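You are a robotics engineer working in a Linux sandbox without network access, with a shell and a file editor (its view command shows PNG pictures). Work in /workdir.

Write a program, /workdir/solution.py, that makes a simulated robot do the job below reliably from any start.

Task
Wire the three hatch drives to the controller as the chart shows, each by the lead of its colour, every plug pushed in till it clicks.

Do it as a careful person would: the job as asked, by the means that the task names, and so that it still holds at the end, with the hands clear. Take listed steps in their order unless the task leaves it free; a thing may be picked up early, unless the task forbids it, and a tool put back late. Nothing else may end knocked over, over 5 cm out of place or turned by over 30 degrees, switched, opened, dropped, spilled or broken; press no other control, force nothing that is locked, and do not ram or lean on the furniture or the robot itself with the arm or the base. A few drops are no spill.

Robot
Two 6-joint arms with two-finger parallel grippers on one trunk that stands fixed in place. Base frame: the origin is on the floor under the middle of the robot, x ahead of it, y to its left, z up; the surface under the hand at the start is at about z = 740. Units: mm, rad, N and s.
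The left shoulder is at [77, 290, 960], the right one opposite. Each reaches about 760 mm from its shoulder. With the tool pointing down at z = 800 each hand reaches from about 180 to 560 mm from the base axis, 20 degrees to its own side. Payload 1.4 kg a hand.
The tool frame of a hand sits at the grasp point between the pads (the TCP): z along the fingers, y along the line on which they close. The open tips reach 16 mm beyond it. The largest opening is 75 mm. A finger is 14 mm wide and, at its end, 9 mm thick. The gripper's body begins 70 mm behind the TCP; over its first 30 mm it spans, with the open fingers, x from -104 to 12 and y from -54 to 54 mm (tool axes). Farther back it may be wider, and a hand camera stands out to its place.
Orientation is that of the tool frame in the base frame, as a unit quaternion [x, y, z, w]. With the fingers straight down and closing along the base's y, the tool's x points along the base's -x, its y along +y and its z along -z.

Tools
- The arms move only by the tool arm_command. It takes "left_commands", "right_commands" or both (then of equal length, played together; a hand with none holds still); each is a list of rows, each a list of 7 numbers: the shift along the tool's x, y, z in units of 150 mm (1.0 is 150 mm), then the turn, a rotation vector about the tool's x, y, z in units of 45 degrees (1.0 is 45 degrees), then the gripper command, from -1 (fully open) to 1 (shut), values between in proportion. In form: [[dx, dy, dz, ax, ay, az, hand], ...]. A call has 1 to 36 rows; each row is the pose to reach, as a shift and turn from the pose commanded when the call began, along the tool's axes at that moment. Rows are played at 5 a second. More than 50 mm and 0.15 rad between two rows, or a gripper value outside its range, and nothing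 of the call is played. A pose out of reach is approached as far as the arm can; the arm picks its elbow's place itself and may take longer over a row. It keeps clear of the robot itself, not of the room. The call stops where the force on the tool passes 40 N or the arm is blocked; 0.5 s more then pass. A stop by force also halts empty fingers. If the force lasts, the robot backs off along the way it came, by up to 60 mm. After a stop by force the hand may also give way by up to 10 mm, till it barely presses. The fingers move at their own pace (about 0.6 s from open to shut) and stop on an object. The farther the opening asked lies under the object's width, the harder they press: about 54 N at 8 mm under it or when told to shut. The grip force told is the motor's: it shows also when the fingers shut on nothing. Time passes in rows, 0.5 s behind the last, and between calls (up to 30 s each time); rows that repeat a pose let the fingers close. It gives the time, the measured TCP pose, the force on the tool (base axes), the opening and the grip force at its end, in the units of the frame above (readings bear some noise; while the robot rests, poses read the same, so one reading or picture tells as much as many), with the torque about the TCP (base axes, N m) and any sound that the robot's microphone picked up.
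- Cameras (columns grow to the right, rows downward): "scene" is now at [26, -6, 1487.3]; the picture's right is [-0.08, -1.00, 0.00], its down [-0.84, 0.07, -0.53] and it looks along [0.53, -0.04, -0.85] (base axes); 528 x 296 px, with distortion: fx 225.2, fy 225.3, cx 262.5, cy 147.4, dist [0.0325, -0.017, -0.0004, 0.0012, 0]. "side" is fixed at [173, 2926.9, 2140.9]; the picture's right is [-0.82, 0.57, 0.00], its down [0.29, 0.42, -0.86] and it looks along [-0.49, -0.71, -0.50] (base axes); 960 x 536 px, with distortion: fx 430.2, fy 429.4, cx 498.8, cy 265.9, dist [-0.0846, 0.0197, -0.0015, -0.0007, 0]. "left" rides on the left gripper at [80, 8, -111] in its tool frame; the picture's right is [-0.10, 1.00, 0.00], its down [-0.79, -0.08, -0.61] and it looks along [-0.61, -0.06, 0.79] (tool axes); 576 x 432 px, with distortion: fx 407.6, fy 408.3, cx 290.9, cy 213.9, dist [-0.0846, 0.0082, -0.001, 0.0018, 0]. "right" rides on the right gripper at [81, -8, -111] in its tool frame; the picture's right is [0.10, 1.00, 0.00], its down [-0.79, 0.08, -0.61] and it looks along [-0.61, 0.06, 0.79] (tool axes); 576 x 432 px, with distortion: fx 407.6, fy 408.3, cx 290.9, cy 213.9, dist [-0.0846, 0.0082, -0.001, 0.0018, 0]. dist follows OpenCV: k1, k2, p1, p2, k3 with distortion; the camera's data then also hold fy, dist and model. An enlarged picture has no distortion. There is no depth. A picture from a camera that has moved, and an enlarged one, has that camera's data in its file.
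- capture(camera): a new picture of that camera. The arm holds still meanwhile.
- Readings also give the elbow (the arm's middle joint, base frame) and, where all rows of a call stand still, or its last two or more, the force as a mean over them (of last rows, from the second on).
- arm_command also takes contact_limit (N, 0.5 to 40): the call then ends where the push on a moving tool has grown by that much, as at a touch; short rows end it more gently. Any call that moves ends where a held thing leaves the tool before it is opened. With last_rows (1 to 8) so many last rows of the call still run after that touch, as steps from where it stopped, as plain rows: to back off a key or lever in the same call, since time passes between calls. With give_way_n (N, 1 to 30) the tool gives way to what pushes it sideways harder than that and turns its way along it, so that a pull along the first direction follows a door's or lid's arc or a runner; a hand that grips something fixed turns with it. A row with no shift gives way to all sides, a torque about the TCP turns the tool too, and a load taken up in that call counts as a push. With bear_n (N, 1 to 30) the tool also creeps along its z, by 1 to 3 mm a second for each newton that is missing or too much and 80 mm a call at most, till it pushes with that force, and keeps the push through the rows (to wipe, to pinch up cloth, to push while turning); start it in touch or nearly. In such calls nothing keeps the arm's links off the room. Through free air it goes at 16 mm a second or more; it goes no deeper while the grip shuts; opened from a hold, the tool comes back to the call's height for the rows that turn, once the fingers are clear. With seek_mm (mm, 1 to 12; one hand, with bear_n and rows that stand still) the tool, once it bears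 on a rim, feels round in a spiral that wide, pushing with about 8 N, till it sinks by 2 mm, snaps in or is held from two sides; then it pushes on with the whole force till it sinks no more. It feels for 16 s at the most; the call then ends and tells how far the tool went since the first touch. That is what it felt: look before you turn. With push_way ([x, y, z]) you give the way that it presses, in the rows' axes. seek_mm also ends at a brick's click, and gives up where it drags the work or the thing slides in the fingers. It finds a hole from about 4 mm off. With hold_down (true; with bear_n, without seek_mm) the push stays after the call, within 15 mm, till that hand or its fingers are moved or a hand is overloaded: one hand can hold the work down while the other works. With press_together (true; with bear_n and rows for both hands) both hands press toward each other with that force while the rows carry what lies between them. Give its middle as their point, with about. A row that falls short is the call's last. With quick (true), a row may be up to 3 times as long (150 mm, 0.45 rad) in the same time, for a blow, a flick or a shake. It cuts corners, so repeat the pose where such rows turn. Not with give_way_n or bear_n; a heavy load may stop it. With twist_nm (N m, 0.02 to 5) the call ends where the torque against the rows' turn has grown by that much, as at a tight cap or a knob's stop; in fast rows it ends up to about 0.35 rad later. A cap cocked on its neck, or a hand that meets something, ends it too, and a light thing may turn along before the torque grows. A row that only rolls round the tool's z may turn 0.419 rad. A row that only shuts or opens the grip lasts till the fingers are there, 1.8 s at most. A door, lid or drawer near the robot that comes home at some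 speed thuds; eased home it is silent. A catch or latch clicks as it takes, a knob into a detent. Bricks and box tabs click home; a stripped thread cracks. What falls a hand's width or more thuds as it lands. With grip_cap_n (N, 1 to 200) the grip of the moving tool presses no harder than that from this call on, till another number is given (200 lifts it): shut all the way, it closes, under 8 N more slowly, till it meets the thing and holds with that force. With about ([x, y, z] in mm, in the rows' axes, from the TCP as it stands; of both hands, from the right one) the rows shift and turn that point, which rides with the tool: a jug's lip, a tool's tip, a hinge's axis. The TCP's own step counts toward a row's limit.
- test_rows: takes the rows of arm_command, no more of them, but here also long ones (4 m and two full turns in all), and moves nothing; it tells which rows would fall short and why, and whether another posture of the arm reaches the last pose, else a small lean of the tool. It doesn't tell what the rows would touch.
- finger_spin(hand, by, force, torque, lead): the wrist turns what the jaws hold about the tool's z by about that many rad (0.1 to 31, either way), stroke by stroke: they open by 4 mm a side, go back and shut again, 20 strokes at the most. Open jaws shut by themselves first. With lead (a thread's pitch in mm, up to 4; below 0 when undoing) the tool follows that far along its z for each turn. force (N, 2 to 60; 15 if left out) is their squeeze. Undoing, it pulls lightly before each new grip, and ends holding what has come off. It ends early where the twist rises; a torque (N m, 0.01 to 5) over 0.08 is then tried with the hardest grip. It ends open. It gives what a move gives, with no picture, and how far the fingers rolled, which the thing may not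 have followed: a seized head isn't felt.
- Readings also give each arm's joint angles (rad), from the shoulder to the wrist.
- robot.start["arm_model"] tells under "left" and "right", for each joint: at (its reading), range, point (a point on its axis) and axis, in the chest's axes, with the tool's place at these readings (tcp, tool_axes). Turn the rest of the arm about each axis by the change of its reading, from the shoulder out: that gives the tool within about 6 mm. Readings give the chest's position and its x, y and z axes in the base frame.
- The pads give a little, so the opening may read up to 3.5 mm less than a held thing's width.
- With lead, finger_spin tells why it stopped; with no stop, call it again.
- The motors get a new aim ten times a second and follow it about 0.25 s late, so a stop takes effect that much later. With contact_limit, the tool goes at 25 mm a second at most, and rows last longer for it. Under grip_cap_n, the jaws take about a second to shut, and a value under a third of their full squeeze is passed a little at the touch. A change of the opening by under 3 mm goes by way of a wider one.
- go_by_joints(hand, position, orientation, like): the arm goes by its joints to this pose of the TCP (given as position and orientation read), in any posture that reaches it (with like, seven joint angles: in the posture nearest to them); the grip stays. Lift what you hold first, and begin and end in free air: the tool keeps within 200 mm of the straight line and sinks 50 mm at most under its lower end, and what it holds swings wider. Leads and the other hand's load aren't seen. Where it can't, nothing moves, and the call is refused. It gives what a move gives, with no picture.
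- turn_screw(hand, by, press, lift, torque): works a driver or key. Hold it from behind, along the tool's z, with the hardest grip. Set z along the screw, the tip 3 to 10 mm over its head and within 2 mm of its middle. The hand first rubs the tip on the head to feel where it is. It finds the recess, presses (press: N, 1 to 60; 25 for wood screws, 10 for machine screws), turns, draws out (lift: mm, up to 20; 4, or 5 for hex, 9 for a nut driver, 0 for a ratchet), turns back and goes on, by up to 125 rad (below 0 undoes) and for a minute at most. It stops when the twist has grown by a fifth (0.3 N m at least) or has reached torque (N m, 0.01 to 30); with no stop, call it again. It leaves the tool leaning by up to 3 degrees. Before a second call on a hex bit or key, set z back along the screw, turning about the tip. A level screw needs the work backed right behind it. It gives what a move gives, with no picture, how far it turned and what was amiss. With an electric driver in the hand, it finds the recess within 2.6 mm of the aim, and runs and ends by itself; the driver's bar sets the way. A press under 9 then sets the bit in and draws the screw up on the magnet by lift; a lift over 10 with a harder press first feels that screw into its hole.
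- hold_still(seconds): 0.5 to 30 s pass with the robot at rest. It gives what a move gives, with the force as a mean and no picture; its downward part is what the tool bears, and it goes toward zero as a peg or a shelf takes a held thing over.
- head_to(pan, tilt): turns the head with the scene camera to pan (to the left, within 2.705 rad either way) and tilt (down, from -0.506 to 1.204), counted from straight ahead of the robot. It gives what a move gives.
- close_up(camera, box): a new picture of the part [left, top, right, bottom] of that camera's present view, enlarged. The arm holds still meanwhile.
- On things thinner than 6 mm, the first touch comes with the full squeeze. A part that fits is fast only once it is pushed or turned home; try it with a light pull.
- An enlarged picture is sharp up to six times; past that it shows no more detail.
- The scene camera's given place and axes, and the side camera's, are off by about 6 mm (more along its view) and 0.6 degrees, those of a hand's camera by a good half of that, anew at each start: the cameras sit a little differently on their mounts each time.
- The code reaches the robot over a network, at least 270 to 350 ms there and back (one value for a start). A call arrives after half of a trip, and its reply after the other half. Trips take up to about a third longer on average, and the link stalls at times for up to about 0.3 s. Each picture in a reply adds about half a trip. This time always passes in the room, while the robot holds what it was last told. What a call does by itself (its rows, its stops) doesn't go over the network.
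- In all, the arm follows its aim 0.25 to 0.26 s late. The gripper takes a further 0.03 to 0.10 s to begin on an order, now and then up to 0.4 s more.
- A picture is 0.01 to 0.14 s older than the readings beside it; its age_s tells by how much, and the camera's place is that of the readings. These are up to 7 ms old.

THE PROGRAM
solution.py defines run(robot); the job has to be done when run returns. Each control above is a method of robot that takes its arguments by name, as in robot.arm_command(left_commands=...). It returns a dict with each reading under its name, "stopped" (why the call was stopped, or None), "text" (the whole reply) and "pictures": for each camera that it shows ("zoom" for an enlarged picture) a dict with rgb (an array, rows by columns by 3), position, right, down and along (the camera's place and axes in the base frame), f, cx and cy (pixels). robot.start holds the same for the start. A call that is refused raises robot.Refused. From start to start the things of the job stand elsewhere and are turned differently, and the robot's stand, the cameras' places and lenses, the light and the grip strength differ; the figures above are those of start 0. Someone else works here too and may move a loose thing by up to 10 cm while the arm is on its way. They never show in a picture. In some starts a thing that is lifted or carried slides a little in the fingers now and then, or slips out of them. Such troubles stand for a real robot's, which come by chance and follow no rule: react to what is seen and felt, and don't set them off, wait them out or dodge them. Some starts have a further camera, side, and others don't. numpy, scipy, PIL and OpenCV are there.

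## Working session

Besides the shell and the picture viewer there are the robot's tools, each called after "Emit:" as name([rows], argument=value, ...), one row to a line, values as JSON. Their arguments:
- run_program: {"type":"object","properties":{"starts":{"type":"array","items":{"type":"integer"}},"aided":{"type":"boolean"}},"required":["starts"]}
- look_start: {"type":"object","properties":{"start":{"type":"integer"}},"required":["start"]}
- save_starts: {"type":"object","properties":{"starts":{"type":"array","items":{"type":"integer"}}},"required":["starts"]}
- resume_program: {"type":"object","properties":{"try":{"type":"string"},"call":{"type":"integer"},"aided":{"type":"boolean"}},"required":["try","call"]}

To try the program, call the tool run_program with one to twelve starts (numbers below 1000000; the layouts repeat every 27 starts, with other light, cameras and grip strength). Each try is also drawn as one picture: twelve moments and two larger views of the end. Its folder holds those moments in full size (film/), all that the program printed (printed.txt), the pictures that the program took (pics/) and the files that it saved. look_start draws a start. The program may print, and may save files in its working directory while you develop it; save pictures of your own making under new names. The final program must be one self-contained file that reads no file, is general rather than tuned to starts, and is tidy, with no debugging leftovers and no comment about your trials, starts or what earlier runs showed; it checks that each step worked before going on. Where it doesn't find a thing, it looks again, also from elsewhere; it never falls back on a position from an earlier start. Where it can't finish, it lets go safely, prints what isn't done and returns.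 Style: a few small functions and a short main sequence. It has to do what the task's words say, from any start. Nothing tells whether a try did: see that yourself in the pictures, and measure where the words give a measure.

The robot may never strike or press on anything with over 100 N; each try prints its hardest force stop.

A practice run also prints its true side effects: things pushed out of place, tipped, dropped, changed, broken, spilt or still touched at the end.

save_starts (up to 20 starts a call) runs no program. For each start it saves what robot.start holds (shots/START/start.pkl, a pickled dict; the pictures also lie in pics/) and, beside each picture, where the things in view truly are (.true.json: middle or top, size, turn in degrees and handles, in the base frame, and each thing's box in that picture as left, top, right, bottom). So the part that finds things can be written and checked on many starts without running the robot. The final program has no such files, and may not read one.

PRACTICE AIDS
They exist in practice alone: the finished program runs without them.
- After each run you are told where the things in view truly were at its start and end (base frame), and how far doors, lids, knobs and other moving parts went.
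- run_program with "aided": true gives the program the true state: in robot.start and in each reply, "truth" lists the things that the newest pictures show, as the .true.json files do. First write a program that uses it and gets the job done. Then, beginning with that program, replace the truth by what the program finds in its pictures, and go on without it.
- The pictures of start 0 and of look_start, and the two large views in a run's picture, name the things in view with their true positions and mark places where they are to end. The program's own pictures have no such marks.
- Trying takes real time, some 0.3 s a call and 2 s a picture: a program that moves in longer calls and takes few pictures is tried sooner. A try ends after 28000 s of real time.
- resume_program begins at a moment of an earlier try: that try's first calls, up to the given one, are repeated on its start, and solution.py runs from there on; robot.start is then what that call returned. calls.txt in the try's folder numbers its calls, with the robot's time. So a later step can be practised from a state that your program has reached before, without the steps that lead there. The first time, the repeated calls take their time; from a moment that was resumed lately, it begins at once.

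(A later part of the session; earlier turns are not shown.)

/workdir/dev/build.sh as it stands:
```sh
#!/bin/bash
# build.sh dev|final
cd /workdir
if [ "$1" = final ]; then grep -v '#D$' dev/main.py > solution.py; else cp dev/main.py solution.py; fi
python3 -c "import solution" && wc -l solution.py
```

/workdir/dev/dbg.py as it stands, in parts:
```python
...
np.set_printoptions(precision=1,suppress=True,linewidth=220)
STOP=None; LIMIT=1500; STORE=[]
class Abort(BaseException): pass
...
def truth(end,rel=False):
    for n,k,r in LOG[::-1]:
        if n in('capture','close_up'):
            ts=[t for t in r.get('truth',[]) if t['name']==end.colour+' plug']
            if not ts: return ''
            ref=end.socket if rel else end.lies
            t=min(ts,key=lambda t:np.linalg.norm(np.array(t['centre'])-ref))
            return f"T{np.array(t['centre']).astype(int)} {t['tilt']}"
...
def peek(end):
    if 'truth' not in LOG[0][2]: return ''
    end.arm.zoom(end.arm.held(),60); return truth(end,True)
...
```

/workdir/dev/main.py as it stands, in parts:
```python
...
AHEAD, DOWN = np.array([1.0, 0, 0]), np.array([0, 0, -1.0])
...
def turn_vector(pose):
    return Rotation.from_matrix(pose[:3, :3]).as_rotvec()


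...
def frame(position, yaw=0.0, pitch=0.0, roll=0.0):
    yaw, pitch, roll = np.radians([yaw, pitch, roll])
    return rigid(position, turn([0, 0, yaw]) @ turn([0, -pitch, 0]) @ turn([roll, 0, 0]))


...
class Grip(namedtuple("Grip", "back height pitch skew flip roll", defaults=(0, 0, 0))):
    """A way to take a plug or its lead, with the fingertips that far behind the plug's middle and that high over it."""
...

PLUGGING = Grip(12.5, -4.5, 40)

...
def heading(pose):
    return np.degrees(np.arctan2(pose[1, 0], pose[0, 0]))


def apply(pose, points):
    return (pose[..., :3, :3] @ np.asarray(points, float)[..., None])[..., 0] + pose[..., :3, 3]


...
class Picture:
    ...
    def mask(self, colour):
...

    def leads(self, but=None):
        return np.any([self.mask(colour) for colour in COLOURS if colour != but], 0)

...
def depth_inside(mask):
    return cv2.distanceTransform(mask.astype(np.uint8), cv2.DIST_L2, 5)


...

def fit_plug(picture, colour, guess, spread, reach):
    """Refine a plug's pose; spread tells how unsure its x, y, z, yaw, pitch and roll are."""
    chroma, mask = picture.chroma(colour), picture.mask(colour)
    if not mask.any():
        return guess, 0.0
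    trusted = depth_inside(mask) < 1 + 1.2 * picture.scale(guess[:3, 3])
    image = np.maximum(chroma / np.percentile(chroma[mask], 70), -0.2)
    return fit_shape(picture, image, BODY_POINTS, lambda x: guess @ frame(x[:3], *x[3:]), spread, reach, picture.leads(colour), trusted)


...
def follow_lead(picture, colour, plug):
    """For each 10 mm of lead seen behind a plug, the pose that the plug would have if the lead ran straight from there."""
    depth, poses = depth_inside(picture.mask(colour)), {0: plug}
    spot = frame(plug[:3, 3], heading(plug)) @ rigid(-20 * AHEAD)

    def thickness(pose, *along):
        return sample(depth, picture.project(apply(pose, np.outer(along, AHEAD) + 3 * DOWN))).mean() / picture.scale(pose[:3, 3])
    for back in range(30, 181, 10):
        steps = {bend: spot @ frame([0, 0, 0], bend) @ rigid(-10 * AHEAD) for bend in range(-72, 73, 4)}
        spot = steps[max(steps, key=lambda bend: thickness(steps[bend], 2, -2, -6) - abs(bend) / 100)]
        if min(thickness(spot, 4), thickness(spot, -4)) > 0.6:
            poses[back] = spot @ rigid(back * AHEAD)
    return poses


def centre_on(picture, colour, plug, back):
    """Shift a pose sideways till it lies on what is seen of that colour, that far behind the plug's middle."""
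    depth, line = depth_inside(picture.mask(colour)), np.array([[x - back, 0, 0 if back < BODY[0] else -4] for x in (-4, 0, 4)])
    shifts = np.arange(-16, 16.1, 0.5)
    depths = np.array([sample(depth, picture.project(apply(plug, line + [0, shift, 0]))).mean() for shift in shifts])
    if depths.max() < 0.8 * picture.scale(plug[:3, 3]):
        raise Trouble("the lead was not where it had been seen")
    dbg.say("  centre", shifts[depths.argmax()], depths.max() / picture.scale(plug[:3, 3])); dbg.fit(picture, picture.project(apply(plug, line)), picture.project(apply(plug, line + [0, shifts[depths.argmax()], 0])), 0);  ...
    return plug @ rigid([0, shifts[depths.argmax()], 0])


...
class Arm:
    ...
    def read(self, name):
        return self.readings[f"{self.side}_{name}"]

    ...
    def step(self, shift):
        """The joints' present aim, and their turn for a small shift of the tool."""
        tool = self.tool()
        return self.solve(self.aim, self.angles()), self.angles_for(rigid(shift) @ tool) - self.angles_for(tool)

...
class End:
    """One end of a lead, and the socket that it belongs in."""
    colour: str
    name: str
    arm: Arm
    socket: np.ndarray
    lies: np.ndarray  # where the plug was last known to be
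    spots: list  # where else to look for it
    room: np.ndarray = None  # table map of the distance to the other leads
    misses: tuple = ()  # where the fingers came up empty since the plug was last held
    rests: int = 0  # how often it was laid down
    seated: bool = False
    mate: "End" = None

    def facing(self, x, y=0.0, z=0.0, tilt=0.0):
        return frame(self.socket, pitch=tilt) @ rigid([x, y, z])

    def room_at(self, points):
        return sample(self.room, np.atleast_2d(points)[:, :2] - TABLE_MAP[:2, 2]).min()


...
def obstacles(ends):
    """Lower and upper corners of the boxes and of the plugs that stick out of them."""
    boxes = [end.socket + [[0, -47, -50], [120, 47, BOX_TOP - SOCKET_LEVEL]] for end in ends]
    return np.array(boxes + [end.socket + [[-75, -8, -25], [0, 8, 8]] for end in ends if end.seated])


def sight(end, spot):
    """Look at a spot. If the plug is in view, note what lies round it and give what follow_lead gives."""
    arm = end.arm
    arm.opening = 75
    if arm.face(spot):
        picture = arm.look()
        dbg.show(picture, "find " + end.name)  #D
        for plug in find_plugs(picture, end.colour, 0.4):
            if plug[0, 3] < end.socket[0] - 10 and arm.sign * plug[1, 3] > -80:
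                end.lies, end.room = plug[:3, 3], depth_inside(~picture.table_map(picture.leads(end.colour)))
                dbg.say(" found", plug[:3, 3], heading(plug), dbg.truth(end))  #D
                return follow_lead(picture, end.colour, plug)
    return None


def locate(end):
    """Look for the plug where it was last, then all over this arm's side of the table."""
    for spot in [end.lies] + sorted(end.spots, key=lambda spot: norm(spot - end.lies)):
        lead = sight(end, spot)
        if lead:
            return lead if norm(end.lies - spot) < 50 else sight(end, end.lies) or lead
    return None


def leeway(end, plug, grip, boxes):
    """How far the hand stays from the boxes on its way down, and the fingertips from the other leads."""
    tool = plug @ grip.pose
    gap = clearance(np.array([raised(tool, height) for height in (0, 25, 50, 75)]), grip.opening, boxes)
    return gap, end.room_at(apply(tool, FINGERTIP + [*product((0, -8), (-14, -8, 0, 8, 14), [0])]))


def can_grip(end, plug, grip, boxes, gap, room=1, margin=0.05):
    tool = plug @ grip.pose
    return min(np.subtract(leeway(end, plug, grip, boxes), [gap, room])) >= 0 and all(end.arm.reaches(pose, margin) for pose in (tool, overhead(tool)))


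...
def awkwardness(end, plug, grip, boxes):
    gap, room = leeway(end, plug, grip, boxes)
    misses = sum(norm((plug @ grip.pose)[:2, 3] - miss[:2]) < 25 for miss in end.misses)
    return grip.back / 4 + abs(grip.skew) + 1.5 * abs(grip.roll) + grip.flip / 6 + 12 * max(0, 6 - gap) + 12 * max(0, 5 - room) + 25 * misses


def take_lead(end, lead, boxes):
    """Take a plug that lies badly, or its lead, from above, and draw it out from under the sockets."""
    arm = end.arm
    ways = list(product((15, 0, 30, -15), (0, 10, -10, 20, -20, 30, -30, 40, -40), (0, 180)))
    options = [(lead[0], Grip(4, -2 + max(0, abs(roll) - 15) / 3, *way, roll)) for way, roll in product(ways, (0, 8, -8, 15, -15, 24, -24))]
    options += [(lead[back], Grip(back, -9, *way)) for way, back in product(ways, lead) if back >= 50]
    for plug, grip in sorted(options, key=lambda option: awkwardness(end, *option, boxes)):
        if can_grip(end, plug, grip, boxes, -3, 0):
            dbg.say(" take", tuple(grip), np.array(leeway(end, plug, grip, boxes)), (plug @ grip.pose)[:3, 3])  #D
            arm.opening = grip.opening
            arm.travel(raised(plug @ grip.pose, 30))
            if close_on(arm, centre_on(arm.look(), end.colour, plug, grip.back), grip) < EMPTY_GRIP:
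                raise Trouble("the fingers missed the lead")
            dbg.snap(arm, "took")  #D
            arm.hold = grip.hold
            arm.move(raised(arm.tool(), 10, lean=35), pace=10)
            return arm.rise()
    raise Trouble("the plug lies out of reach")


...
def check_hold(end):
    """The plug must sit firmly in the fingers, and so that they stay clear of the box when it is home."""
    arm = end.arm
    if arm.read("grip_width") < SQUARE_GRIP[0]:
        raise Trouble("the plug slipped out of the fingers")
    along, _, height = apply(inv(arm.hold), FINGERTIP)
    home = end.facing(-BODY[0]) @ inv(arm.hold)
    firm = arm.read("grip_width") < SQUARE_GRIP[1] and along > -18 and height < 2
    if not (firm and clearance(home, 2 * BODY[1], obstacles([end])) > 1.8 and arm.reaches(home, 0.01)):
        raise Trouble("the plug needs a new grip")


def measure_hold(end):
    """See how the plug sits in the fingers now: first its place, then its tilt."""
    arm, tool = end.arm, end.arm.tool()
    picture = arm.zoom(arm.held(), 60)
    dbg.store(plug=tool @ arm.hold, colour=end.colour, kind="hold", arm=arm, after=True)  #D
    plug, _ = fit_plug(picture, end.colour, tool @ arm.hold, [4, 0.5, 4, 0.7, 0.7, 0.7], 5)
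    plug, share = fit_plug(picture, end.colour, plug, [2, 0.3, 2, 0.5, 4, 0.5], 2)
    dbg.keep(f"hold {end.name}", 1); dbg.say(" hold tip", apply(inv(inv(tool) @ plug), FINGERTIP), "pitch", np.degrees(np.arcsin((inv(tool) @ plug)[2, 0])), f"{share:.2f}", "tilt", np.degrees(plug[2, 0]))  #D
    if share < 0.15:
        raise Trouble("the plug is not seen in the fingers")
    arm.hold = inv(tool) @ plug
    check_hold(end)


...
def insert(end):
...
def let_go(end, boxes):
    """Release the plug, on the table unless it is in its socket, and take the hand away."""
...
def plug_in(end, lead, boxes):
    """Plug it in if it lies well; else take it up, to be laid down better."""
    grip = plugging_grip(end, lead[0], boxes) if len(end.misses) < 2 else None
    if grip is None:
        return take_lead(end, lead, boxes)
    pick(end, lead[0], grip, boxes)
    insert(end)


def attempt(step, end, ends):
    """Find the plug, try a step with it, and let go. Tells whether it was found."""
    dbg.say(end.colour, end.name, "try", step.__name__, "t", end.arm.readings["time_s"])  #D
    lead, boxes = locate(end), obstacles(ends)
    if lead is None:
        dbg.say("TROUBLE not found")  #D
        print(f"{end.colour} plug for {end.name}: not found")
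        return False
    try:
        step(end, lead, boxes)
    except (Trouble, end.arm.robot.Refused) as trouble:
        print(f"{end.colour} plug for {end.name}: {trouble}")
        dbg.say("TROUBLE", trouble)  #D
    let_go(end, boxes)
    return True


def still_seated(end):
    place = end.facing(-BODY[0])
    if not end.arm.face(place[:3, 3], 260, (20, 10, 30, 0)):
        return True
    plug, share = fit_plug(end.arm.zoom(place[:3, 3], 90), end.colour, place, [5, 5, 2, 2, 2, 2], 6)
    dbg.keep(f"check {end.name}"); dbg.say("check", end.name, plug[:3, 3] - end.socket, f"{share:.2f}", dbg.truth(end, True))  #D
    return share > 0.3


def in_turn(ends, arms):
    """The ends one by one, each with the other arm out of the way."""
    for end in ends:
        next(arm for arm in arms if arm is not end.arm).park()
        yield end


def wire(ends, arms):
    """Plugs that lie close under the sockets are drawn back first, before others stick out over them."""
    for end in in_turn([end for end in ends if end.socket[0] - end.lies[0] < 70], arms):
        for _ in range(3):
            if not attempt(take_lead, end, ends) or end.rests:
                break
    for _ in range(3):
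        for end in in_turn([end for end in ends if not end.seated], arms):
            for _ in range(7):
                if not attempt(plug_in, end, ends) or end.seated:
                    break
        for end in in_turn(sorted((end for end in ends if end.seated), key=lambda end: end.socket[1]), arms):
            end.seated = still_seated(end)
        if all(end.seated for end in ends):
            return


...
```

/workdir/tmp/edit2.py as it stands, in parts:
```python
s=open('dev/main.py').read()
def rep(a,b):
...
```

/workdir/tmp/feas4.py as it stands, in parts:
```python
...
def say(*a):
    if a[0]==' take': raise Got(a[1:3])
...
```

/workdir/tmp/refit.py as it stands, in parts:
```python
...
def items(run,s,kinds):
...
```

```bash
cd /workdir; python3 - <<'E'
p='dev/main.py'; s=open(p).read()
def rep(a,b,n=1):
    global s
    assert s.count(a)==n,(a,s.count(a)); s=s.replace(a,b)
rep('PLUGGING = Grip(12.5, -4.5, 40)','PLUGGING = Grip(13, -4.5, 40)')
rep('obstacles([end])) > 1.8 and','obstacles([end])) > 1 and')
rep('''    def leads(self, but=None):
''','''    def thickness(self, colour):
        """How deep each pixel lies in that colour; none at the picture's edge, beyond which nothing is known."""
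        return depth_inside(np.pad(self.mask(colour)[1:-1, 1:-1], 1))

    def leads(self, but=None):
''')
rep('''    depth, poses = depth_inside(picture.mask(colour)), {0: plug}''','''    depth, poses = picture.thickness(colour), {0: plug}''')
rep('''    depth, line = depth_inside(picture.mask(colour)), np.array''','''    depth, line = picture.thickness(colour), np.array''')
rep('for back in range(30, 181, 10):','for back in range(30, 251, 10):')
rep('''def fit_plug(picture, colour, guess, spread, reach):
    """Refine a plug's pose; spread tells how unsure its x, y, z, yaw, pitch and roll are."""''','''def fit_plug(picture, colour, guess, spread, reach, foremost=False):
    """Refine a plug's pose; spread tells how unsure its x, y, z, yaw, pitch and roll are. Leads may hide it unless it is foremost."""''')
rep('''spread, reach, picture.leads(colour), trusted)''','''spread, reach, not foremost and picture.leads(colour), trusted)''')
rep('''[4, 0.5, 4, 0.7, 0.7, 0.7], 5)''','''[4, 0.5, 4, 0.7, 0.7, 0.7], 5, foremost=True)''')
rep('''[2, 0.3, 2, 0.5, 4, 0.5], 2)''','''[2, 0.3, 2, 0.5, 4, 0.5], 2, foremost=True)''')
rep('''    misses: tuple = ()''','''    covered: bool = False  # whether one of them lies over the plug
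    misses: tuple = ()''')
rep('''                dbg.say(" found", plug[:3, 3], heading(plug), dbg.truth(end))  #D
''','''                end.covered = end.rests < 4 and end.room_at(apply(plug, np.outer(range(-32, 16, 2), AHEAD))) < 1
                dbg.say(" found", plug[:3, 3], heading(plug), "covered" * bool(end.covered), dbg.truth(end))  #D
''')
rep('''    """Look for the plug where it was last, then all over this arm's side of the table."""''','''    """Look for the plug where it was last, then all over this arm's side. After a miss, take in more of its lead."""
    inward = np.array([0, -end.arm.sign * 90, 0]) * (len(end.misses) % 2)''')
rep('''            return lead if norm(end.lies - spot) < 50 else sight(end, end.lies) or lead
''','''            return lead if norm(end.lies + inward - spot) < 50 else sight(end, end.lies + inward) or lead
    dbg.say("TROUBLE not found")  #D
    print(f"{end.colour} plug for {end.name}: not found")
''')
rep('''    gap, room = leeway(end, plug, grip, boxes)
    misses = sum(norm((plug @ grip.pose)[:2, 3] - miss[:2]) < 25 for miss in end.misses)
    return grip.back / 4 + abs(grip.skew) + 1.5 * abs(grip.roll) + grip.flip / 6 + 12 * max(0, 6 - gap) + 12 * max(0, 5 - room) + 25 * misses
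''','''    """A covered plug is best taken far back on its lead: it then dangles, and what lies over it slides off."""
    gap, room = leeway(end, plug, grip, boxes)
    misses = sum(norm((plug @ grip.pose)[:2, 3] - miss[:2]) < 25 for miss in end.misses)
    risks = 12 * max(0, 6 - gap) + 12 * max(0, 5 - room) + 35 * misses + 60 * (end.covered and grip.back < 80)
    return grip.back / 4 + abs(grip.skew) + 1.5 * abs(grip.roll) + grip.flip / 6 + risks
''')
rep('can_grip(end, plug, grip, boxes, -3, 0)','can_grip(end, plug, grip, boxes, 1, 0)')
rep('''if len(end.misses) < 2 else None''','''if len(end.misses) < 2 and not end.covered else None''')
a=s.index('def attempt(step'); b=s.index('def still_seated')
s=s[:a]+'''def attempt(step, end, lead, ends):
    """Try a step with a plug, and let go of it."""
    dbg.say(end.colour, end.name, "try", step.__name__, "t", end.arm.readings["time_s"])  #D
    boxes = obstacles(ends)
    try:
        step(end, lead, boxes)
    except (Trouble, end.arm.robot.Refused) as trouble:
        print(f"{end.colour} plug for {end.name}: {trouble}")
        dbg.say("TROUBLE", trouble)  #D
    let_go(end, boxes)


def while_loose(end, tries):
    """Find the plug anew for each try."""
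    for _ in range(tries):
        dbg.say(end.colour, end.name, "seek") if not end.seated else 0  #D
        lead = None if end.seated else locate(end)
        if lead is None:
            return
        yield lead


def in_the_way(other, end):
    """Whether the other plug would be hard to get at once this one sticks out of its socket."""
    back, outward = (end.socket - other.lies)[:2] * [1, -end.arm.sign]
    return back < 130 and outward < (130 if back < 70 else 25)


def connect(end, ends):
    """Lay aside the plugs that are in the way, then plug this one in."""
    for other in ends[ends.index(end) + 1:]:
        for lead in while_loose(other, 3 * (other.arm is end.arm)):
            if not in_the_way(other, end):
                break
            attempt(take_lead, other, lead, ends)
    for lead in while_loose(end, 7):
        attempt(plug_in, end, lead, ends)


'''+s[b:]
a=s.index('def wire('); b=s.index('        for end in in_turn(sorted((end for end in ends if end.seated)')
s=s[:a]+'''def wire(ends, arms):
    """Plug all in, then look whether all are still in, and make good what is not."""
    for _ in range(4):
        for end in in_turn([end for end in ends if not end.seated], arms):
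            connect(end, ends)
'''+s[b:]
open(p,'w').write(s)
E
cat > tmp/tr.sh <<'E'
#!/bin/bash
# tr.sh RUN START : one line for each attempt
grep -v -E '  mv|  roll| ring | before | slid | first | second | hover |pressed|snap|blocked|check|sockets|chart|joints allow' /workdir/runs/$1_start$2/trace.txt | cut -c1-110 | sed 's/^ *//; s/^[0-9]* .* try /& /' | awk '/ seek/{printf "\n"} {printf "%s | ",$0}' | sed 's/| [0-9]* \+/| /g; s/  */ /g; s/ 747\.[0-9]*\]/]/g; s/| [a-z]* [a-z]* [0-9ABC] try/|/; s/controller/c/; s/ seek//; s/ pitch [-0-9.]* [0-9.]* tilt [-0-9.]*//g; s/\.[0-9]*//g; s/| down [^|]*//g; s/| centre [^|]*//g; s/hold tip//g' | cut -c1-${3:-300}; echo
E
cat tmp/feas4.py; grep -n "self.mask(colour)\[" dev/main.py
```

```text
import sys,pickle,glob,time; sys.path.insert(0,'dev'); sys.path.insert(0,'tmp')
from main import *
import main
from t5 import L,R,P
log=pickle.load(open('runs/019_start0/log.pkl','rb')); rob=R(); rob.start=log[0][2]
A={s:Arm(rob,s) for s in('left','right')}
class Got(Exception): pass
def say(*a):
    if a[0]==' take': raise Got(a[1:3])
dbg.say=say
for s in map(int,sys.argv[1:]):
    f,y0=L[s]; ends=[]; out=[]
    for side,ys in(('left',(380,235,90)),('right',(-164,-230,-100))):
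        A[side].errors=P[s]['errors'][side]
        for c,y in zip(COLOURS,ys): ends.append(End(c,side,A[side],np.array([f-1.5,y0+y,782.]),np.array(P[s]['plugs'][c,side][:3]),[],np.full((1300,580),99.)))
    ends.sort(key=lambda e:abs(e.socket[1]-y0+5))
    near=[e for e in ends if e.socket[0]-e.lies[0]<70]
    for e in near+[e for e in ends if e not in near]:
        for q in ends: q.seated=e not in near and ends.index(q)<ends.index(e)
        boxes=obstacles(ends)
        p=frame([*e.lies[:2],747.5],np.nan_to_num(P[s]['plugs'][e.colour,e.name][3],nan=90.*e.arm.sign)); t=time.time()
        g=plugging_grip(e,p,boxes) if e not in near else None
        if g: txt='.' if g==PLUGGING else str(g[2:4]); e.arm.hold=g.hold
        else:
            try: take_lead(e,{b:p for b in [0,*range(30,121,10)]},boxes)
            except Got as q: txt=str(q.args[0][0]).replace(' ','')+'g%d'%q.args[0][1][0]; e.arm.hold=Grip(*q.args[0][0]).hold
            except Trouble: txt='NONE'; e.arm.hold=PLUGGING.hold
        r=resting_place(e,boxes); q=(round(r[0,3]-e.socket[0]),round(e.arm.sign*r[1,3]-max(e.arm.sign*e.socket[1],e.arm.sign*e.lies[1])),round(abs(heading(r))))
        if q!=(-95,-15,55): txt+='->%d,%d,%d'%q
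        e.arm.hold=PLUGGING.hold; ok=[e.arm.reaches(e.facing(*q)@inv(e.arm.hold),0.01) for q in((-15,0,0),(-52,0,-5),(-55,-22*e.arm.sign,60),(-15,0,0,3))]
        out.append(f'{e.colour[0]}{e.name[0]}'+'*'*(e in near)+f' {txt}'+('' if all(ok) else str(ok))+(' %.0fs'%(time.time()-t) if time.time()-t>3.5 else ''))
    print(s,' | '.join(out),flush=True)
216:        return depth_inside(np.pad(self.mask(colour)[1:-1, 1:-1], 1))
```

```bash
cd /workdir; python3 - <<'E'
s=open('tmp/feas4.py').read()
a=s.index("    near=["); b=s.index("        p=frame(")
s=s[:a]+'''    for e in ends: e.mate=next(q for q in ends if q is not e and q.colour==e.colour)
    first={e:next((k for k,q in enumerate(ends[:i]) if q.arm is e.arm and in_the_way(e,q)),i) for i,e in enumerate(ends)}
    near=[e for i,e in enumerate(ends) if first[e]<i]
    for e in ends:
        for k,q in enumerate(ends): q.seated=k<first[e]
        boxes=obstacles(ends)
'''+s[b:]
s=s.replace("range(30,121,10)","range(30,181,10)")
open('tmp/feas4.py','w').write(s)
E
(python3 tmp/feas4.py $(seq 0 13) > tmp/a.txt &  python3 tmp/feas4.py $(seq 14 26) > tmp/b.txt; wait); cat tmp/a.txt tmp/b.txt
```

```text
0 bl . | br (4,-2.0,-15,0,0,0)g32->-105,-15,70 4s | rr . | yr* (4,-2.0,0,-10,0,8)g8 5s | yl . | rl (40, -8)
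1 bl (40, -16) | br . | rr . | yr . | yl . | rl* (4,-2.0,30,0,0,-15)g8 4s
2 bl . | br . | rr (40, 12) | yr . | yl (4,-2.0,0,0,0,0)g103 4s | rl* (4,-2.0,15,0,0,0)g35 5s
3 bl (40, -4) | br . | rr (40, 8) | yr . | yl (40, -8) | rl (4,-2.0,0,0,0,0)g41 7s
4 bl . | br (4,-2.0,0,10,0,0)g33 6s | rr (50,-9,15,10,0,0)g103 9s | yr . | yl (4,-2.0,15,0,0,0)g5 6s | rl* (4,-2.0,15,0,0,0)g35 5s
5 bl . | br (40, 8) | rr (40, 4) | yr . | yl (4,-2.0,0,0,0,0)g111 7s | rl .
6 bl . | br . | rr (40, 12) | yr (4,-2.0,-15,0,0,0)g35->-115,5,55 7s | yl . | rl (40, -16)
7 bl (4,-2.0,0,0,0,0)g135 7s | br . | rr . | yr . | yl (4,-2.0,-15,0,0,0)g125->-115,-35,55 7s | rl (40, -12)
8 bl (40, -8) | br (40, 16) | rr (4,-2.0,0,0,0,0)g63 6s | yr . | yl . | rl .
9 bl (40, -8) | br (40, 12) | rr . | yr* (4,-2.0,15,-10,0,8)g9 6s | yl . | rl (4,-2.0,15,0,0,0)g19 6s
10 bl . | br (40, 4) | rr . | yr (40, 20) | yl . | rl .
11 bl (4,-2.0,0,10,0,0)g11 6s | br (4,-2.0,0,0,0,0)g19 7s | rr* (4,-2.0,15,0,0,0)g7 6s | yr (4,-2.0,30,0,0,-8)g84 7s | yl (4,-2.0,0,0,0,0)g80 7s | rl .
12 bl (40, -16) | br . | rr (40, 16) | yr . | yl (4,-2.0,0,-10,0,0)g87 4s | rl (4,-2.0,0,0,0,0)g6 4s
13 bl (4,-2.0,15,0,0,0)g10 4s | br (4,-2.0,-15,0,0,0)g5 4s | rr (40, 4) | yr (40, 4) | yl . | rl (40, -8)
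14 bl (40, -8) | br (4,-2.0,15,0,0,15)g2 4s | rr (40, 4) | yr (40, 12) | yl . | rl* (4,-2.0,15,0,0,0)g22 5s
15 bl (40, -20) | br . | rr (40, 8) | yr . | yl . | rl* (4,-2.0,0,20,0,0)g9 4s
16 bl . | br (40, 12) | rr (4,-2.0,15,0,0,0)g15 4s | yr (40, 16) | yl (4,-2.0,0,0,0,0)g98 4s | rl (4,-2.0,0,0,0,0)g18 6s
17 bl (4,-2.0,0,0,0,0)g34 7s | br . | rr (40, 4) | yr . | yl (40, -8) | rl (4,-2.0,-15,0,0,0)g31->-95,-15,70 8s
18 bl . | br . | rr . | yr . | yl (4,-2.0,0,0,0,0)g112 7s | rl .
19 bl . | br (40, 20) | rr (40, 4) | yr (4,-2.0,-15,0,0,0)g56->-115,5,55 7s | yl . | rl (4,-2.0,15,0,0,0)g6 7s
20 bl (40, -8) | br . | rr . | yr . | yl (40, -16) | rl .
21 bl (4,-2.0,0,0,0,0)g128 5s | br . | rr (40, 4) | yr . | yl (4,-2.0,0,0,0,0)g113 7s | rl .
22 bl (40, -8) | br . | rr (40, 8) | yr . | yl (4,-2.0,-15,0,0,0)g111->-115,-35,55 8s | rl (4,-2.0,0,0,0,0)g25 6s
23 bl (4,-2.0,30,0,0,-15)g7 6s | br (40, 12) | rr* (4,-2.0,15,0,0,8)g11 5s | yr (40, 12) | yl (40, -8) | rl (4,-2.0,15,0,0,0)g7 7s
24 bl . | br (40, 4) | rr (40, 16) | yr (4,-2.0,0,10,0,0)g73 7s | yl . | rl* (4,-2.0,30,0,0,-8)g6 7s
25 bl . | br (4,-2.0,30,0,0,15)g6 6s | rr (40, 4) | yr . | yl (40, -16) | rl (40, -16)
26 bl (40, -16) | br (40, -4) | rr . | yr . | yl (4,-2.0,15,0,0,0)g98 6s | rl (40, -8)
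```

```bash
cd /workdir; cat > tmp/hm.py <<'E'
import sys; sys.path.insert(0,'tmp')
from refit import *
for s in map(int,sys.argv[1:]):
  n=0
  for it in items('032',s,['hold']):
    p=it['pic'](); o=[]
    for fm in (False,True):
        plug,_=fit_plug(p,it['colour'],it['plug'],[4, 0.5, 4, 0.7, 0.7, 0.7], 5,fm)
        plug,sh=fit_plug(p,it['colour'],plug,[2, 0.3, 2, 0.5, 4, 0.5], 2,fm)
        o.append((plug,sh))
    d=inv(o[0][0])@o[1][0]; n+=1
    if norm(d[:3,3])>0.4 or abs(o[0][1]-o[1][1])>0.05: print(s,it['call'],it['colour'],d[:3,3],np.degrees(turn_vector(d)),round(o[0][1],2),round(o[1][1],2))
  print(s,n)
E
python3 tmp/hm.py 70 63 66 > tmp/a.txt & python3 tmp/hm.py 55 60 64 78 90 > tmp/b.txt; wait; cat tmp/a.txt tmp/b.txt
```

```text
70 112 blue [ 1.   0.2 -0.5] [-0.   0.6 -0.1] 0.18 0.22
70 116 blue [ 3.4  0.3 -1.7] [0.  2.5 0.1] 0.19 0.19
70 196 yellow [-1.5  0.   0.3] [-0.   0.1 -0.1] 0.13 0.29
70 218 yellow [-0.   0.4 -0.1] [-0.  -0.6 -0.6] 0.14 0.3
70 240 yellow [-1.9  0.1  0.3] [ 0.2 -0.2 -0.3] 0.14 0.29
70 262 yellow [-0.2  0.5  0.1] [ 0.1  0.2 -0.6] 0.13 0.29
70 284 yellow [-0.3  0.4  0.1] [-0.2  0.1 -0.5] 0.14 0.28
70 306 yellow [ 0.4  0.2 -0.1] [-0.3  0.1 -0.3] 0.13 0.26
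70 329 yellow [-0.9 -0.1  0.2] [ 0.2 -0.1 -0.1] 0.13 0.3
70 29
63 535 red [-0.7  0.1  0.2] [ 0.5  0.1 -0. ] 0.22 0.24
63 17
66 18
55 12
60 14
64 12
78 16
90 13
```

```bash
cd /workdir; sed -i "s/    if 'truth' not in LOG\[0\]\[2\]: return ''/    if not PEEK or 'truth' not in LOG[0][2]: return ''/; s/^STOP=None; LIMIT=1500/PEEK=False; STOP=None; LIMIT=1700/" dev/dbg.py; bash dev/build.sh dev
```

```text
1047 solution.py
```

Emit:
run_program(starts=[63,90,36,70,43,78,41,38,31,50,42,54], aided=true)

```text
start 63: the program ran to its end; ended at 768 s after 305 calls; force stops 0; side effects: none; picture: runs/034_start63/film.png
truly, at the start (base frame, mm): red lead middle [388.0, -7.0, 743.0]; red plug middle [421.0, 295.0, 748.0], turned -103.0 degrees; red plug middle [371.0, -309.0, 747.0], turned 93.0 degrees; yellow lead middle [423.0, 84.0, 743.0]; yellow plug middle [383.0, 386.0, 747.0], turned -142.0 degrees; yellow plug middle [466.0, -216.0, 747.0], turned -168.0 degrees; blue lead middle [452.0, 20.0, 743.0]; blue plug middle [443.0, 323.0, 747.0], turned 178.0 degrees; blue plug middle [456.0, -283.0, 747.0], turned -92.0 degrees; wiring chart middle [745.0, -263.0, 873.0], turned -88.0 degrees
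truly, at the end (base frame, mm): red lead middle [431.0, 107.0, 779.0]; red plug middle [483.0, 379.0, 782.0], turned -94.0 degrees; red plug middle [483.0, -164.0, 782.0], turned 93.0 degrees; yellow lead middle [390.0, -3.0, 758.0]; yellow plug middle [484.0, 235.0, 782.0], turned -80.0 degrees; yellow plug middle [484.0, -230.0, 782.0], turned 165.0 degrees; blue lead middle [376.0, -66.0, 755.0]; blue plug middle [484.0, 90.0, 782.0], turned 46.0 degrees; blue plug middle [484.0, -100.0, 782.0], turned 50.0 degrees
yellow plug for controller C: the fingers missed the lead
red plug for drive 1: the plug needs a new grip
All six plugs clicked home.

start 90: the program ran to its end; ended at 651 s after 266 calls; force stops 0; side effects: none; picture: runs/034_start90/film.png
truly, at the start (base frame, mm): red lead middle [388.0, -7.0, 743.0]; red plug middle [421.0, 295.0, 748.0], turned -103.0 degrees; red plug middle [371.0, -309.0, 747.0], turned 93.0 degrees; yellow lead middle [423.0, 84.0, 743.0]; yellow plug middle [466.0, -216.0, 747.0], turned -168.0 degrees; blue lead middle [452.0, 20.0, 743.0]; blue plug middle [443.0, 323.0, 747.0], turned 178.0 degrees; blue plug middle [456.0, -283.0, 747.0], turned -92.0 degrees
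truly, at the end (base frame, mm): red lead middle [435.0, 107.0, 771.0]; red plug middle [483.0, 379.0, 782.0], turned -89.0 degrees; red plug middle [483.0, -164.0, 782.0], turned 113.0 degrees; yellow lead middle [389.0, 4.0, 754.0]; yellow plug middle [484.0, 235.0, 782.0], turned -91.0 degrees; blue lead middle [328.0, -4.0, 756.0]; blue plug middle [483.0, -101.0, 782.0], turned 63.0 degrees
blue plug for drive 3: the plug needs a new grip
All six plugs clicked home.

start 36: the program ran to its end; ended at 654 s after 261 calls; force stops 0; side effects: none; picture: runs/034_start36/film.png
truly, at the start (base frame, mm): red lead middle [388.0, -7.0, 743.0]; red plug middle [421.0, 295.0, 748.0], turned -103.0 degrees; red plug middle [371.0, -309.0, 747.0], turned 93.0 degrees; yellow lead middle [423.0, 84.0, 743.0]; yellow plug middle [383.0, 386.0, 747.0], turned -142.0 degrees; yellow plug middle [466.0, -216.0, 747.0], turned -168.0 degrees; blue lead middle [452.0, 20.0, 743.0]; blue plug middle [443.0, 323.0, 747.0], turned 178.0 degrees; blue plug middle [456.0, -283.0, 747.0], turned -92.0 degrees
truly, at the end (base frame, mm): red lead middle [425.0, 107.0, 771.0]; red plug middle [484.0, 379.0, 782.0], turned -86.0 degrees; red plug middle [483.0, -164.0, 782.0], turned 102.0 degrees; yellow lead middle [415.0, 16.0, 764.0]; yellow plug middle [484.0, 235.0, 782.0], turned -11.0 degrees; yellow plug middle [484.0, -229.0, 782.0], turned -118.0 degrees; blue lead middle [330.0, 9.0, 755.0]; blue plug middle [484.0, 90.0, 782.0], turned 54.0 degrees; blue plug middle [484.0, -101.0, 782.0], turned 118.0 degrees
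red plug for controller B: the plug needs a new grip
yellow plug for drive 2: the plug needs a new grip
All six plugs clicked home.

start 70: the program ran to its end; ended at 747 s after 300 calls; force stops 0; side effects: none; picture: runs/034_start70/film.png
truly, at the start (base frame, mm): red lead middle [430.0, -83.0, 744.0]; red plug middle [380.0, 215.0, 747.0], turned -59.0 degrees; red plug middle [469.0, -382.0, 747.0], turned -102.0 degrees; yellow lead middle [364.0, -52.0, 744.0]; yellow plug middle [310.0, 243.0, 747.0], turned -53.0 degrees; yellow plug middle [404.0, -351.0, 747.0], turned 178.0 degrees; blue lead middle [391.0, 18.0, 743.0]; blue plug middle [438.0, 315.0, 747.0], turned -109.0 degrees; blue plug middle [323.0, -278.0, 747.0], turned -140.0 degrees
truly, at the end (base frame, mm): red lead middle [433.0, 58.0, 774.0]; red plug middle [484.0, 329.0, 782.0], turned -84.0 degrees; red plug middle [484.0, -214.0, 782.0], turned -104.0 degrees; yellow lead middle [388.0, -50.0, 757.0]; yellow plug middle [484.0, 185.0, 782.0], turned -145.0 degrees; yellow plug middle [484.0, -280.0, 782.0], turned -136.0 degrees; blue lead middle [408.0, -5.0, 753.0]; blue plug middle [484.0, -150.0, 782.0], turned 91.0 degrees
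red plug for controller B: the plug lies badly
red plug for controller B: the plug lies badly
red plug for drive 1: the plug needs a new grip
All six plugs clicked home.

start 43: the program ran to its end; ended at 681 s after 279 calls; force stops 0; side effects: none; picture: runs/034_start43/film.png
truly, at the start (base frame, mm): red lead middle [430.0, -83.0, 744.0]; red plug middle [380.0, 215.0, 747.0], turned -59.0 degrees; red plug middle [469.0, -382.0, 747.0], turned -102.0 degrees; yellow lead middle [364.0, -52.0, 744.0]; yellow plug middle [310.0, 243.0, 747.0], turned -53.0 degrees; yellow plug middle [404.0, -351.0, 747.0], turned 178.0 degrees; blue lead middle [391.0, 18.0, 743.0]; blue plug middle [438.0, 315.0, 747.0], turned -109.0 degrees; blue plug middle [323.0, -278.0, 747.0], turned -140.0 degrees
truly, at the end (base frame, mm): red lead middle [433.0, 58.0, 773.0]; red plug middle [484.0, 329.0, 782.0], turned -84.0 degrees; red plug middle [484.0, -214.0, 782.0], turned 97.0 degrees; yellow lead middle [388.0, -50.0, 757.0]; yellow plug middle [484.0, 185.0, 782.0], turned -138.0 degrees; yellow plug middle [484.0, -280.0, 782.0], turned -15.0 degrees; blue lead middle [409.0, -1.0, 753.0]; blue plug middle [484.0, -150.0, 782.0], turned 90.0 degrees
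red plug for controller B: the plug needs a new grip
All six plugs clicked home.

start 78: the program ran to its end; ended at 732 s after 298 calls; force stops 1, the hardest at 46 N; side effects: none; picture: runs/034_start78/film.png
truly, at the start (base frame, mm): red lead middle [348.0, -26.0, 743.0]; red plug middle [412.0, 271.0, 747.0], turned 96.0 degrees; red plug middle [278.0, -322.0, 747.0], turned 111.0 degrees; yellow lead middle [281.0, 73.0, 743.0]; yellow plug middle [336.0, 372.0, 747.0], turned -56.0 degrees; yellow plug middle [232.0, -227.0, 747.0], turned 119.0 degrees; blue lead middle [347.0, -11.0, 744.0]; blue plug middle [359.0, 291.0, 747.0], turned -123.0 degrees; blue plug middle [333.0, -313.0, 747.0], turned -1.0 degrees; wiring chart middle [697.0, -275.0, 873.0], turned -88.0 degrees
truly, at the end (base frame, mm): red lead middle [384.0, 58.0, 770.0]; red plug middle [433.0, 329.0, 782.0], turned -96.0 degrees; red plug middle [433.0, -213.0, 782.0], turned 141.0 degrees; yellow lead middle [339.0, -48.0, 754.0]; yellow plug middle [434.0, 185.0, 782.0], turned -166.0 degrees; yellow plug middle [434.0, -280.0, 782.0], turned -152.0 degrees; blue lead middle [278.0, -53.0, 756.0]; blue plug middle [434.0, 40.0, 782.0], turned -80.0 degrees; blue plug middle [434.0, -150.0, 782.0], turned 50.0 degrees; wiring chart middle [697.0, -275.0, 873.0], turned -88.0 degrees
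red plug for controller B: the plug needs a new grip
yellow plug for controller C: the fingers did not get down to the table
All six plugs clicked home.

start 41: the program ran to its end; ended at 760 s after 298 calls; force stops 0; side effects: none; picture: runs/034_start41/film.png
truly, at the start (base frame, mm): red lead middle [349.0, -32.0, 744.0]; red plug middle [419.0, 256.0, 747.0], turned 26.0 degrees; red plug middle [306.0, -325.0, 747.0], turned -119.0 degrees; yellow lead middle [360.0, 60.0, 743.0]; yellow plug middle [363.0, 357.0, 747.0], turned 24.0 degrees; yellow plug middle [362.0, -242.0, 747.0], turned 102.0 degrees; blue lead middle [465.0, 110.0, 743.0]; blue plug middle [448.0, 413.0, 747.0], turned -59.0 degrees; blue plug middle [477.0, -194.0, 747.0], turned -121.0 degrees
truly, at the end (base frame, mm): red lead middle [436.0, 108.0, 771.0]; red plug middle [484.0, 379.0, 782.0], turned -84.0 degrees; red plug middle [483.0, -164.0, 782.0], turned -108.0 degrees; yellow lead middle [388.0, 5.0, 754.0]; yellow plug middle [483.0, 235.0, 783.0], turned -177.0 degrees; blue lead middle [328.0, 1.0, 756.0]; blue plug middle [484.0, -100.0, 782.0], turned 94.0 degrees
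red plug for controller B: the plug needs a new grip
yellow plug for drive 2: the plug needs a new grip
All six plugs clicked home.

start 38: the program ran to its end; ended at 1194 s after 488 calls; force stops 1, the hardest at 40 N; side effects: none; picture: runs/034_start38/film.png
truly, at the start (base frame, mm): red lead middle [386.0, 37.0, 743.0]; red plug middle [371.0, 340.0, 747.0], turned -20.0 degrees; red plug middle [387.0, -263.0, 747.0], turned -151.0 degrees; yellow lead middle [246.0, -164.0, 743.0]; yellow plug middle [272.0, 138.0, 747.0], turned -51.0 degrees; yellow plug middle [226.0, -467.0, 747.0], turned 124.0 degrees; blue lead middle [414.0, -81.0, 744.0]; blue plug middle [410.0, 217.0, 747.0], turned -89.0 degrees; blue plug middle [377.0, -364.0, 747.0], turned -55.0 degrees; wiring chart middle [695.0, -375.0, 873.0], turned -97.0 degrees
truly, at the end (base frame, mm): red lead middle [381.0, 8.0, 779.0]; red plug middle [433.0, 279.0, 782.0], turned 67.0 degrees; red plug middle [434.0, -264.0, 782.0], turned -82.0 degrees; yellow lead middle [332.0, -99.0, 755.0]; yellow plug middle [433.0, 134.0, 782.0], turned -81.0 degrees; yellow plug middle [434.0, -329.0, 782.0], turned -133.0 degrees; blue lead middle [328.0, -131.0, 758.0]; blue plug middle [433.0, -9.0, 782.0], turned 78.0 degrees; blue plug middle [431.0, -201.0, 782.0], turned 92.0 degrees; wiring chart middle [695.0, -375.0, 873.0], turned -97.0 degrees
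All six plugs clicked home.

start 31: the program ran to its end; ended at 829 s after 322 calls; force stops 0; side effects: none; picture: runs/034_start31/film.png
truly, at the start (base frame, mm): red lead middle [283.0, -90.0, 743.0]; red plug middle [336.0, 209.0, 747.0], turned 162.0 degrees; red plug middle [225.0, -388.0, 747.0], turned -163.0 degrees; yellow lead middle [354.0, -112.0, 743.0]; yellow plug middle [412.0, 185.0, 747.0], turned -164.0 degrees; yellow plug middle [292.0, -406.0, 747.0], turned -122.0 degrees; blue lead middle [383.0, 21.0, 744.0]; blue plug middle [380.0, 316.0, 747.0], turned -76.0 degrees; blue plug middle [360.0, -257.0, 747.0], turned -60.0 degrees; wiring chart middle [709.0, -329.0, 873.0], turned -88.0 degrees
truly, at the end (base frame, mm): red lead middle [382.0, 58.0, 776.0]; red plug middle [433.0, 329.0, 782.0], turned -89.0 degrees; red plug middle [434.0, -214.0, 782.0], turned -107.0 degrees; yellow lead middle [339.0, -47.0, 753.0]; yellow plug middle [434.0, 185.0, 782.0], turned -45.0 degrees; yellow plug middle [434.0, -280.0, 782.0], turned 168.0 degrees; blue lead middle [278.0, -46.0, 757.0]; blue plug middle [433.0, 41.0, 782.0], turned 117.0 degrees; blue plug middle [433.0, -150.0, 783.0], turned 20.0 degrees; wiring chart middle [709.0, -329.0, 873.0], turned -88.0 degrees
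yellow plug for drive 2: the fingers did not get down to the table
yellow plug for drive 2: the fingers did not get down to the table
yellow plug for drive 2: the fingers missed the lead
yellow plug for drive 2: the fingers did not get down to the table
All six plugs clicked home.

start 50: the program ran to its end; ended at 692 s after 279 calls; force stops 0; side effects: none; picture: runs/034_start50/film.png
truly, at the start (base frame, mm): red lead middle [413.0, 32.0, 743.0]; red plug middle [407.0, 336.0, 747.0], turned 119.0 degrees; red plug middle [413.0, -272.0, 747.0], turned -167.0 degrees; yellow lead middle [326.0, -39.0, 744.0]; yellow plug middle [331.0, 259.0, 747.0], turned -74.0 degrees; yellow plug middle [339.0, -340.0, 747.0], turned -179.0 degrees; blue lead middle [351.0, -25.0, 743.0]; blue plug middle [420.0, 268.0, 747.0], turned -91.0 degrees; blue plug middle [278.0, -319.0, 747.0], turned -147.0 degrees; wiring chart middle [713.0, -306.0, 873.0], turned -82.0 degrees
truly, at the end (base frame, mm): red lead middle [386.0, 8.0, 770.0]; red plug middle [434.0, 279.0, 782.0], turned -86.0 degrees; red plug middle [434.0, -264.0, 782.0], turned -110.0 degrees; yellow lead middle [339.0, -97.0, 754.0]; yellow plug middle [434.0, 135.0, 782.0], turned 112.0 degrees; yellow plug middle [434.0, -330.0, 782.0], turned -7.0 degrees; blue lead middle [278.0, -109.0, 757.0]; blue plug middle [434.0, -10.0, 782.0], turned 74.0 degrees; blue plug middle [433.0, -200.0, 782.0], turned 50.0 degrees; wiring chart middle [713.0, -306.0, 873.0], turned -82.0 degrees
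blue plug for drive 3: the plug needs a new grip
All six plugs clicked home.

start 42: the program ran to its end; ended at 658 s after 257 calls; force stops 0; side effects: none; picture: runs/034_start42/film.png
truly, at the start (base frame, mm): red lead middle [434.0, -48.0, 744.0]; red plug middle [468.0, 253.0, 747.0], turned -82.0 degrees; red plug middle [363.0, -341.0, 747.0], turned -145.0 degrees; yellow lead middle [332.0, -112.0, 743.0]; yellow plug middle [406.0, 182.0, 747.0], turned -119.0 degrees; yellow plug middle [278.0, -410.0, 747.0], turned -113.0 degrees; blue lead middle [382.0, -74.0, 743.0]; blue plug middle [329.0, 222.0, 747.0], turned -69.0 degrees; blue plug middle [416.0, -373.0, 747.0], turned -75.0 degrees; wiring chart middle [748.0, -286.0, 873.0], turned -94.0 degrees
truly, at the end (base frame, mm): red lead middle [432.0, 58.0, 775.0]; red plug middle [484.0, 330.0, 782.0], turned -88.0 degrees; red plug middle [484.0, -214.0, 782.0], turned -111.0 degrees; yellow lead middle [386.0, -48.0, 755.0]; yellow plug middle [484.0, 185.0, 782.0], turned -30.0 degrees; yellow plug middle [484.0, -280.0, 782.0], turned -35.0 degrees; blue lead middle [393.0, -43.0, 758.0]; blue plug middle [484.0, 41.0, 782.0], turned 85.0 degrees; blue plug middle [484.0, -150.0, 782.0], turned -41.0 degrees
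red plug for drive 1: the fingers missed the lead
All six plugs clicked home.

start 54: the program ran to its end; ended at 648 s after 262 calls; force stops 0; side effects: none; picture: runs/034_start54/film.png
truly, at the start (base frame, mm): red lead middle [342.0, -54.0, 743.0]; red plug middle [362.0, 249.0, 747.0], turned 169.0 degrees; red plug middle [316.0, -357.0, 747.0], turned -157.0 degrees; yellow lead middle [458.0, 101.0, 744.0]; yellow plug middle [377.0, 387.0, 747.0], turned 36.0 degrees; yellow plug middle [517.0, -192.0, 748.0], turned -86.0 degrees; blue lead middle [473.0, 86.0, 744.0]; blue plug middle [435.0, 381.0, 747.0], turned -47.0 degrees; blue plug middle [469.0, -198.0, 747.0], turned -85.0 degrees
truly, at the end (base frame, mm): red lead middle [476.0, 107.0, 775.0]; red plug middle [534.0, 380.0, 782.0], turned -86.0 degrees; red plug middle [534.0, -164.0, 782.0], turned 97.0 degrees; yellow lead middle [450.0, 10.0, 755.0]; yellow plug middle [534.0, 235.0, 782.0], turned 159.0 degrees; yellow plug middle [534.0, -230.0, 782.0], turned -140.0 degrees; blue lead middle [477.0, 65.0, 761.0]; blue plug middle [533.0, 90.0, 783.0], turned -91.0 degrees; blue plug middle [534.0, -100.0, 782.0], turned 90.0 degrees
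blue plug for drive 3: the plug needs a new grip
blue plug for drive 3: the plug needs a new grip
All six plugs clicked home.
```

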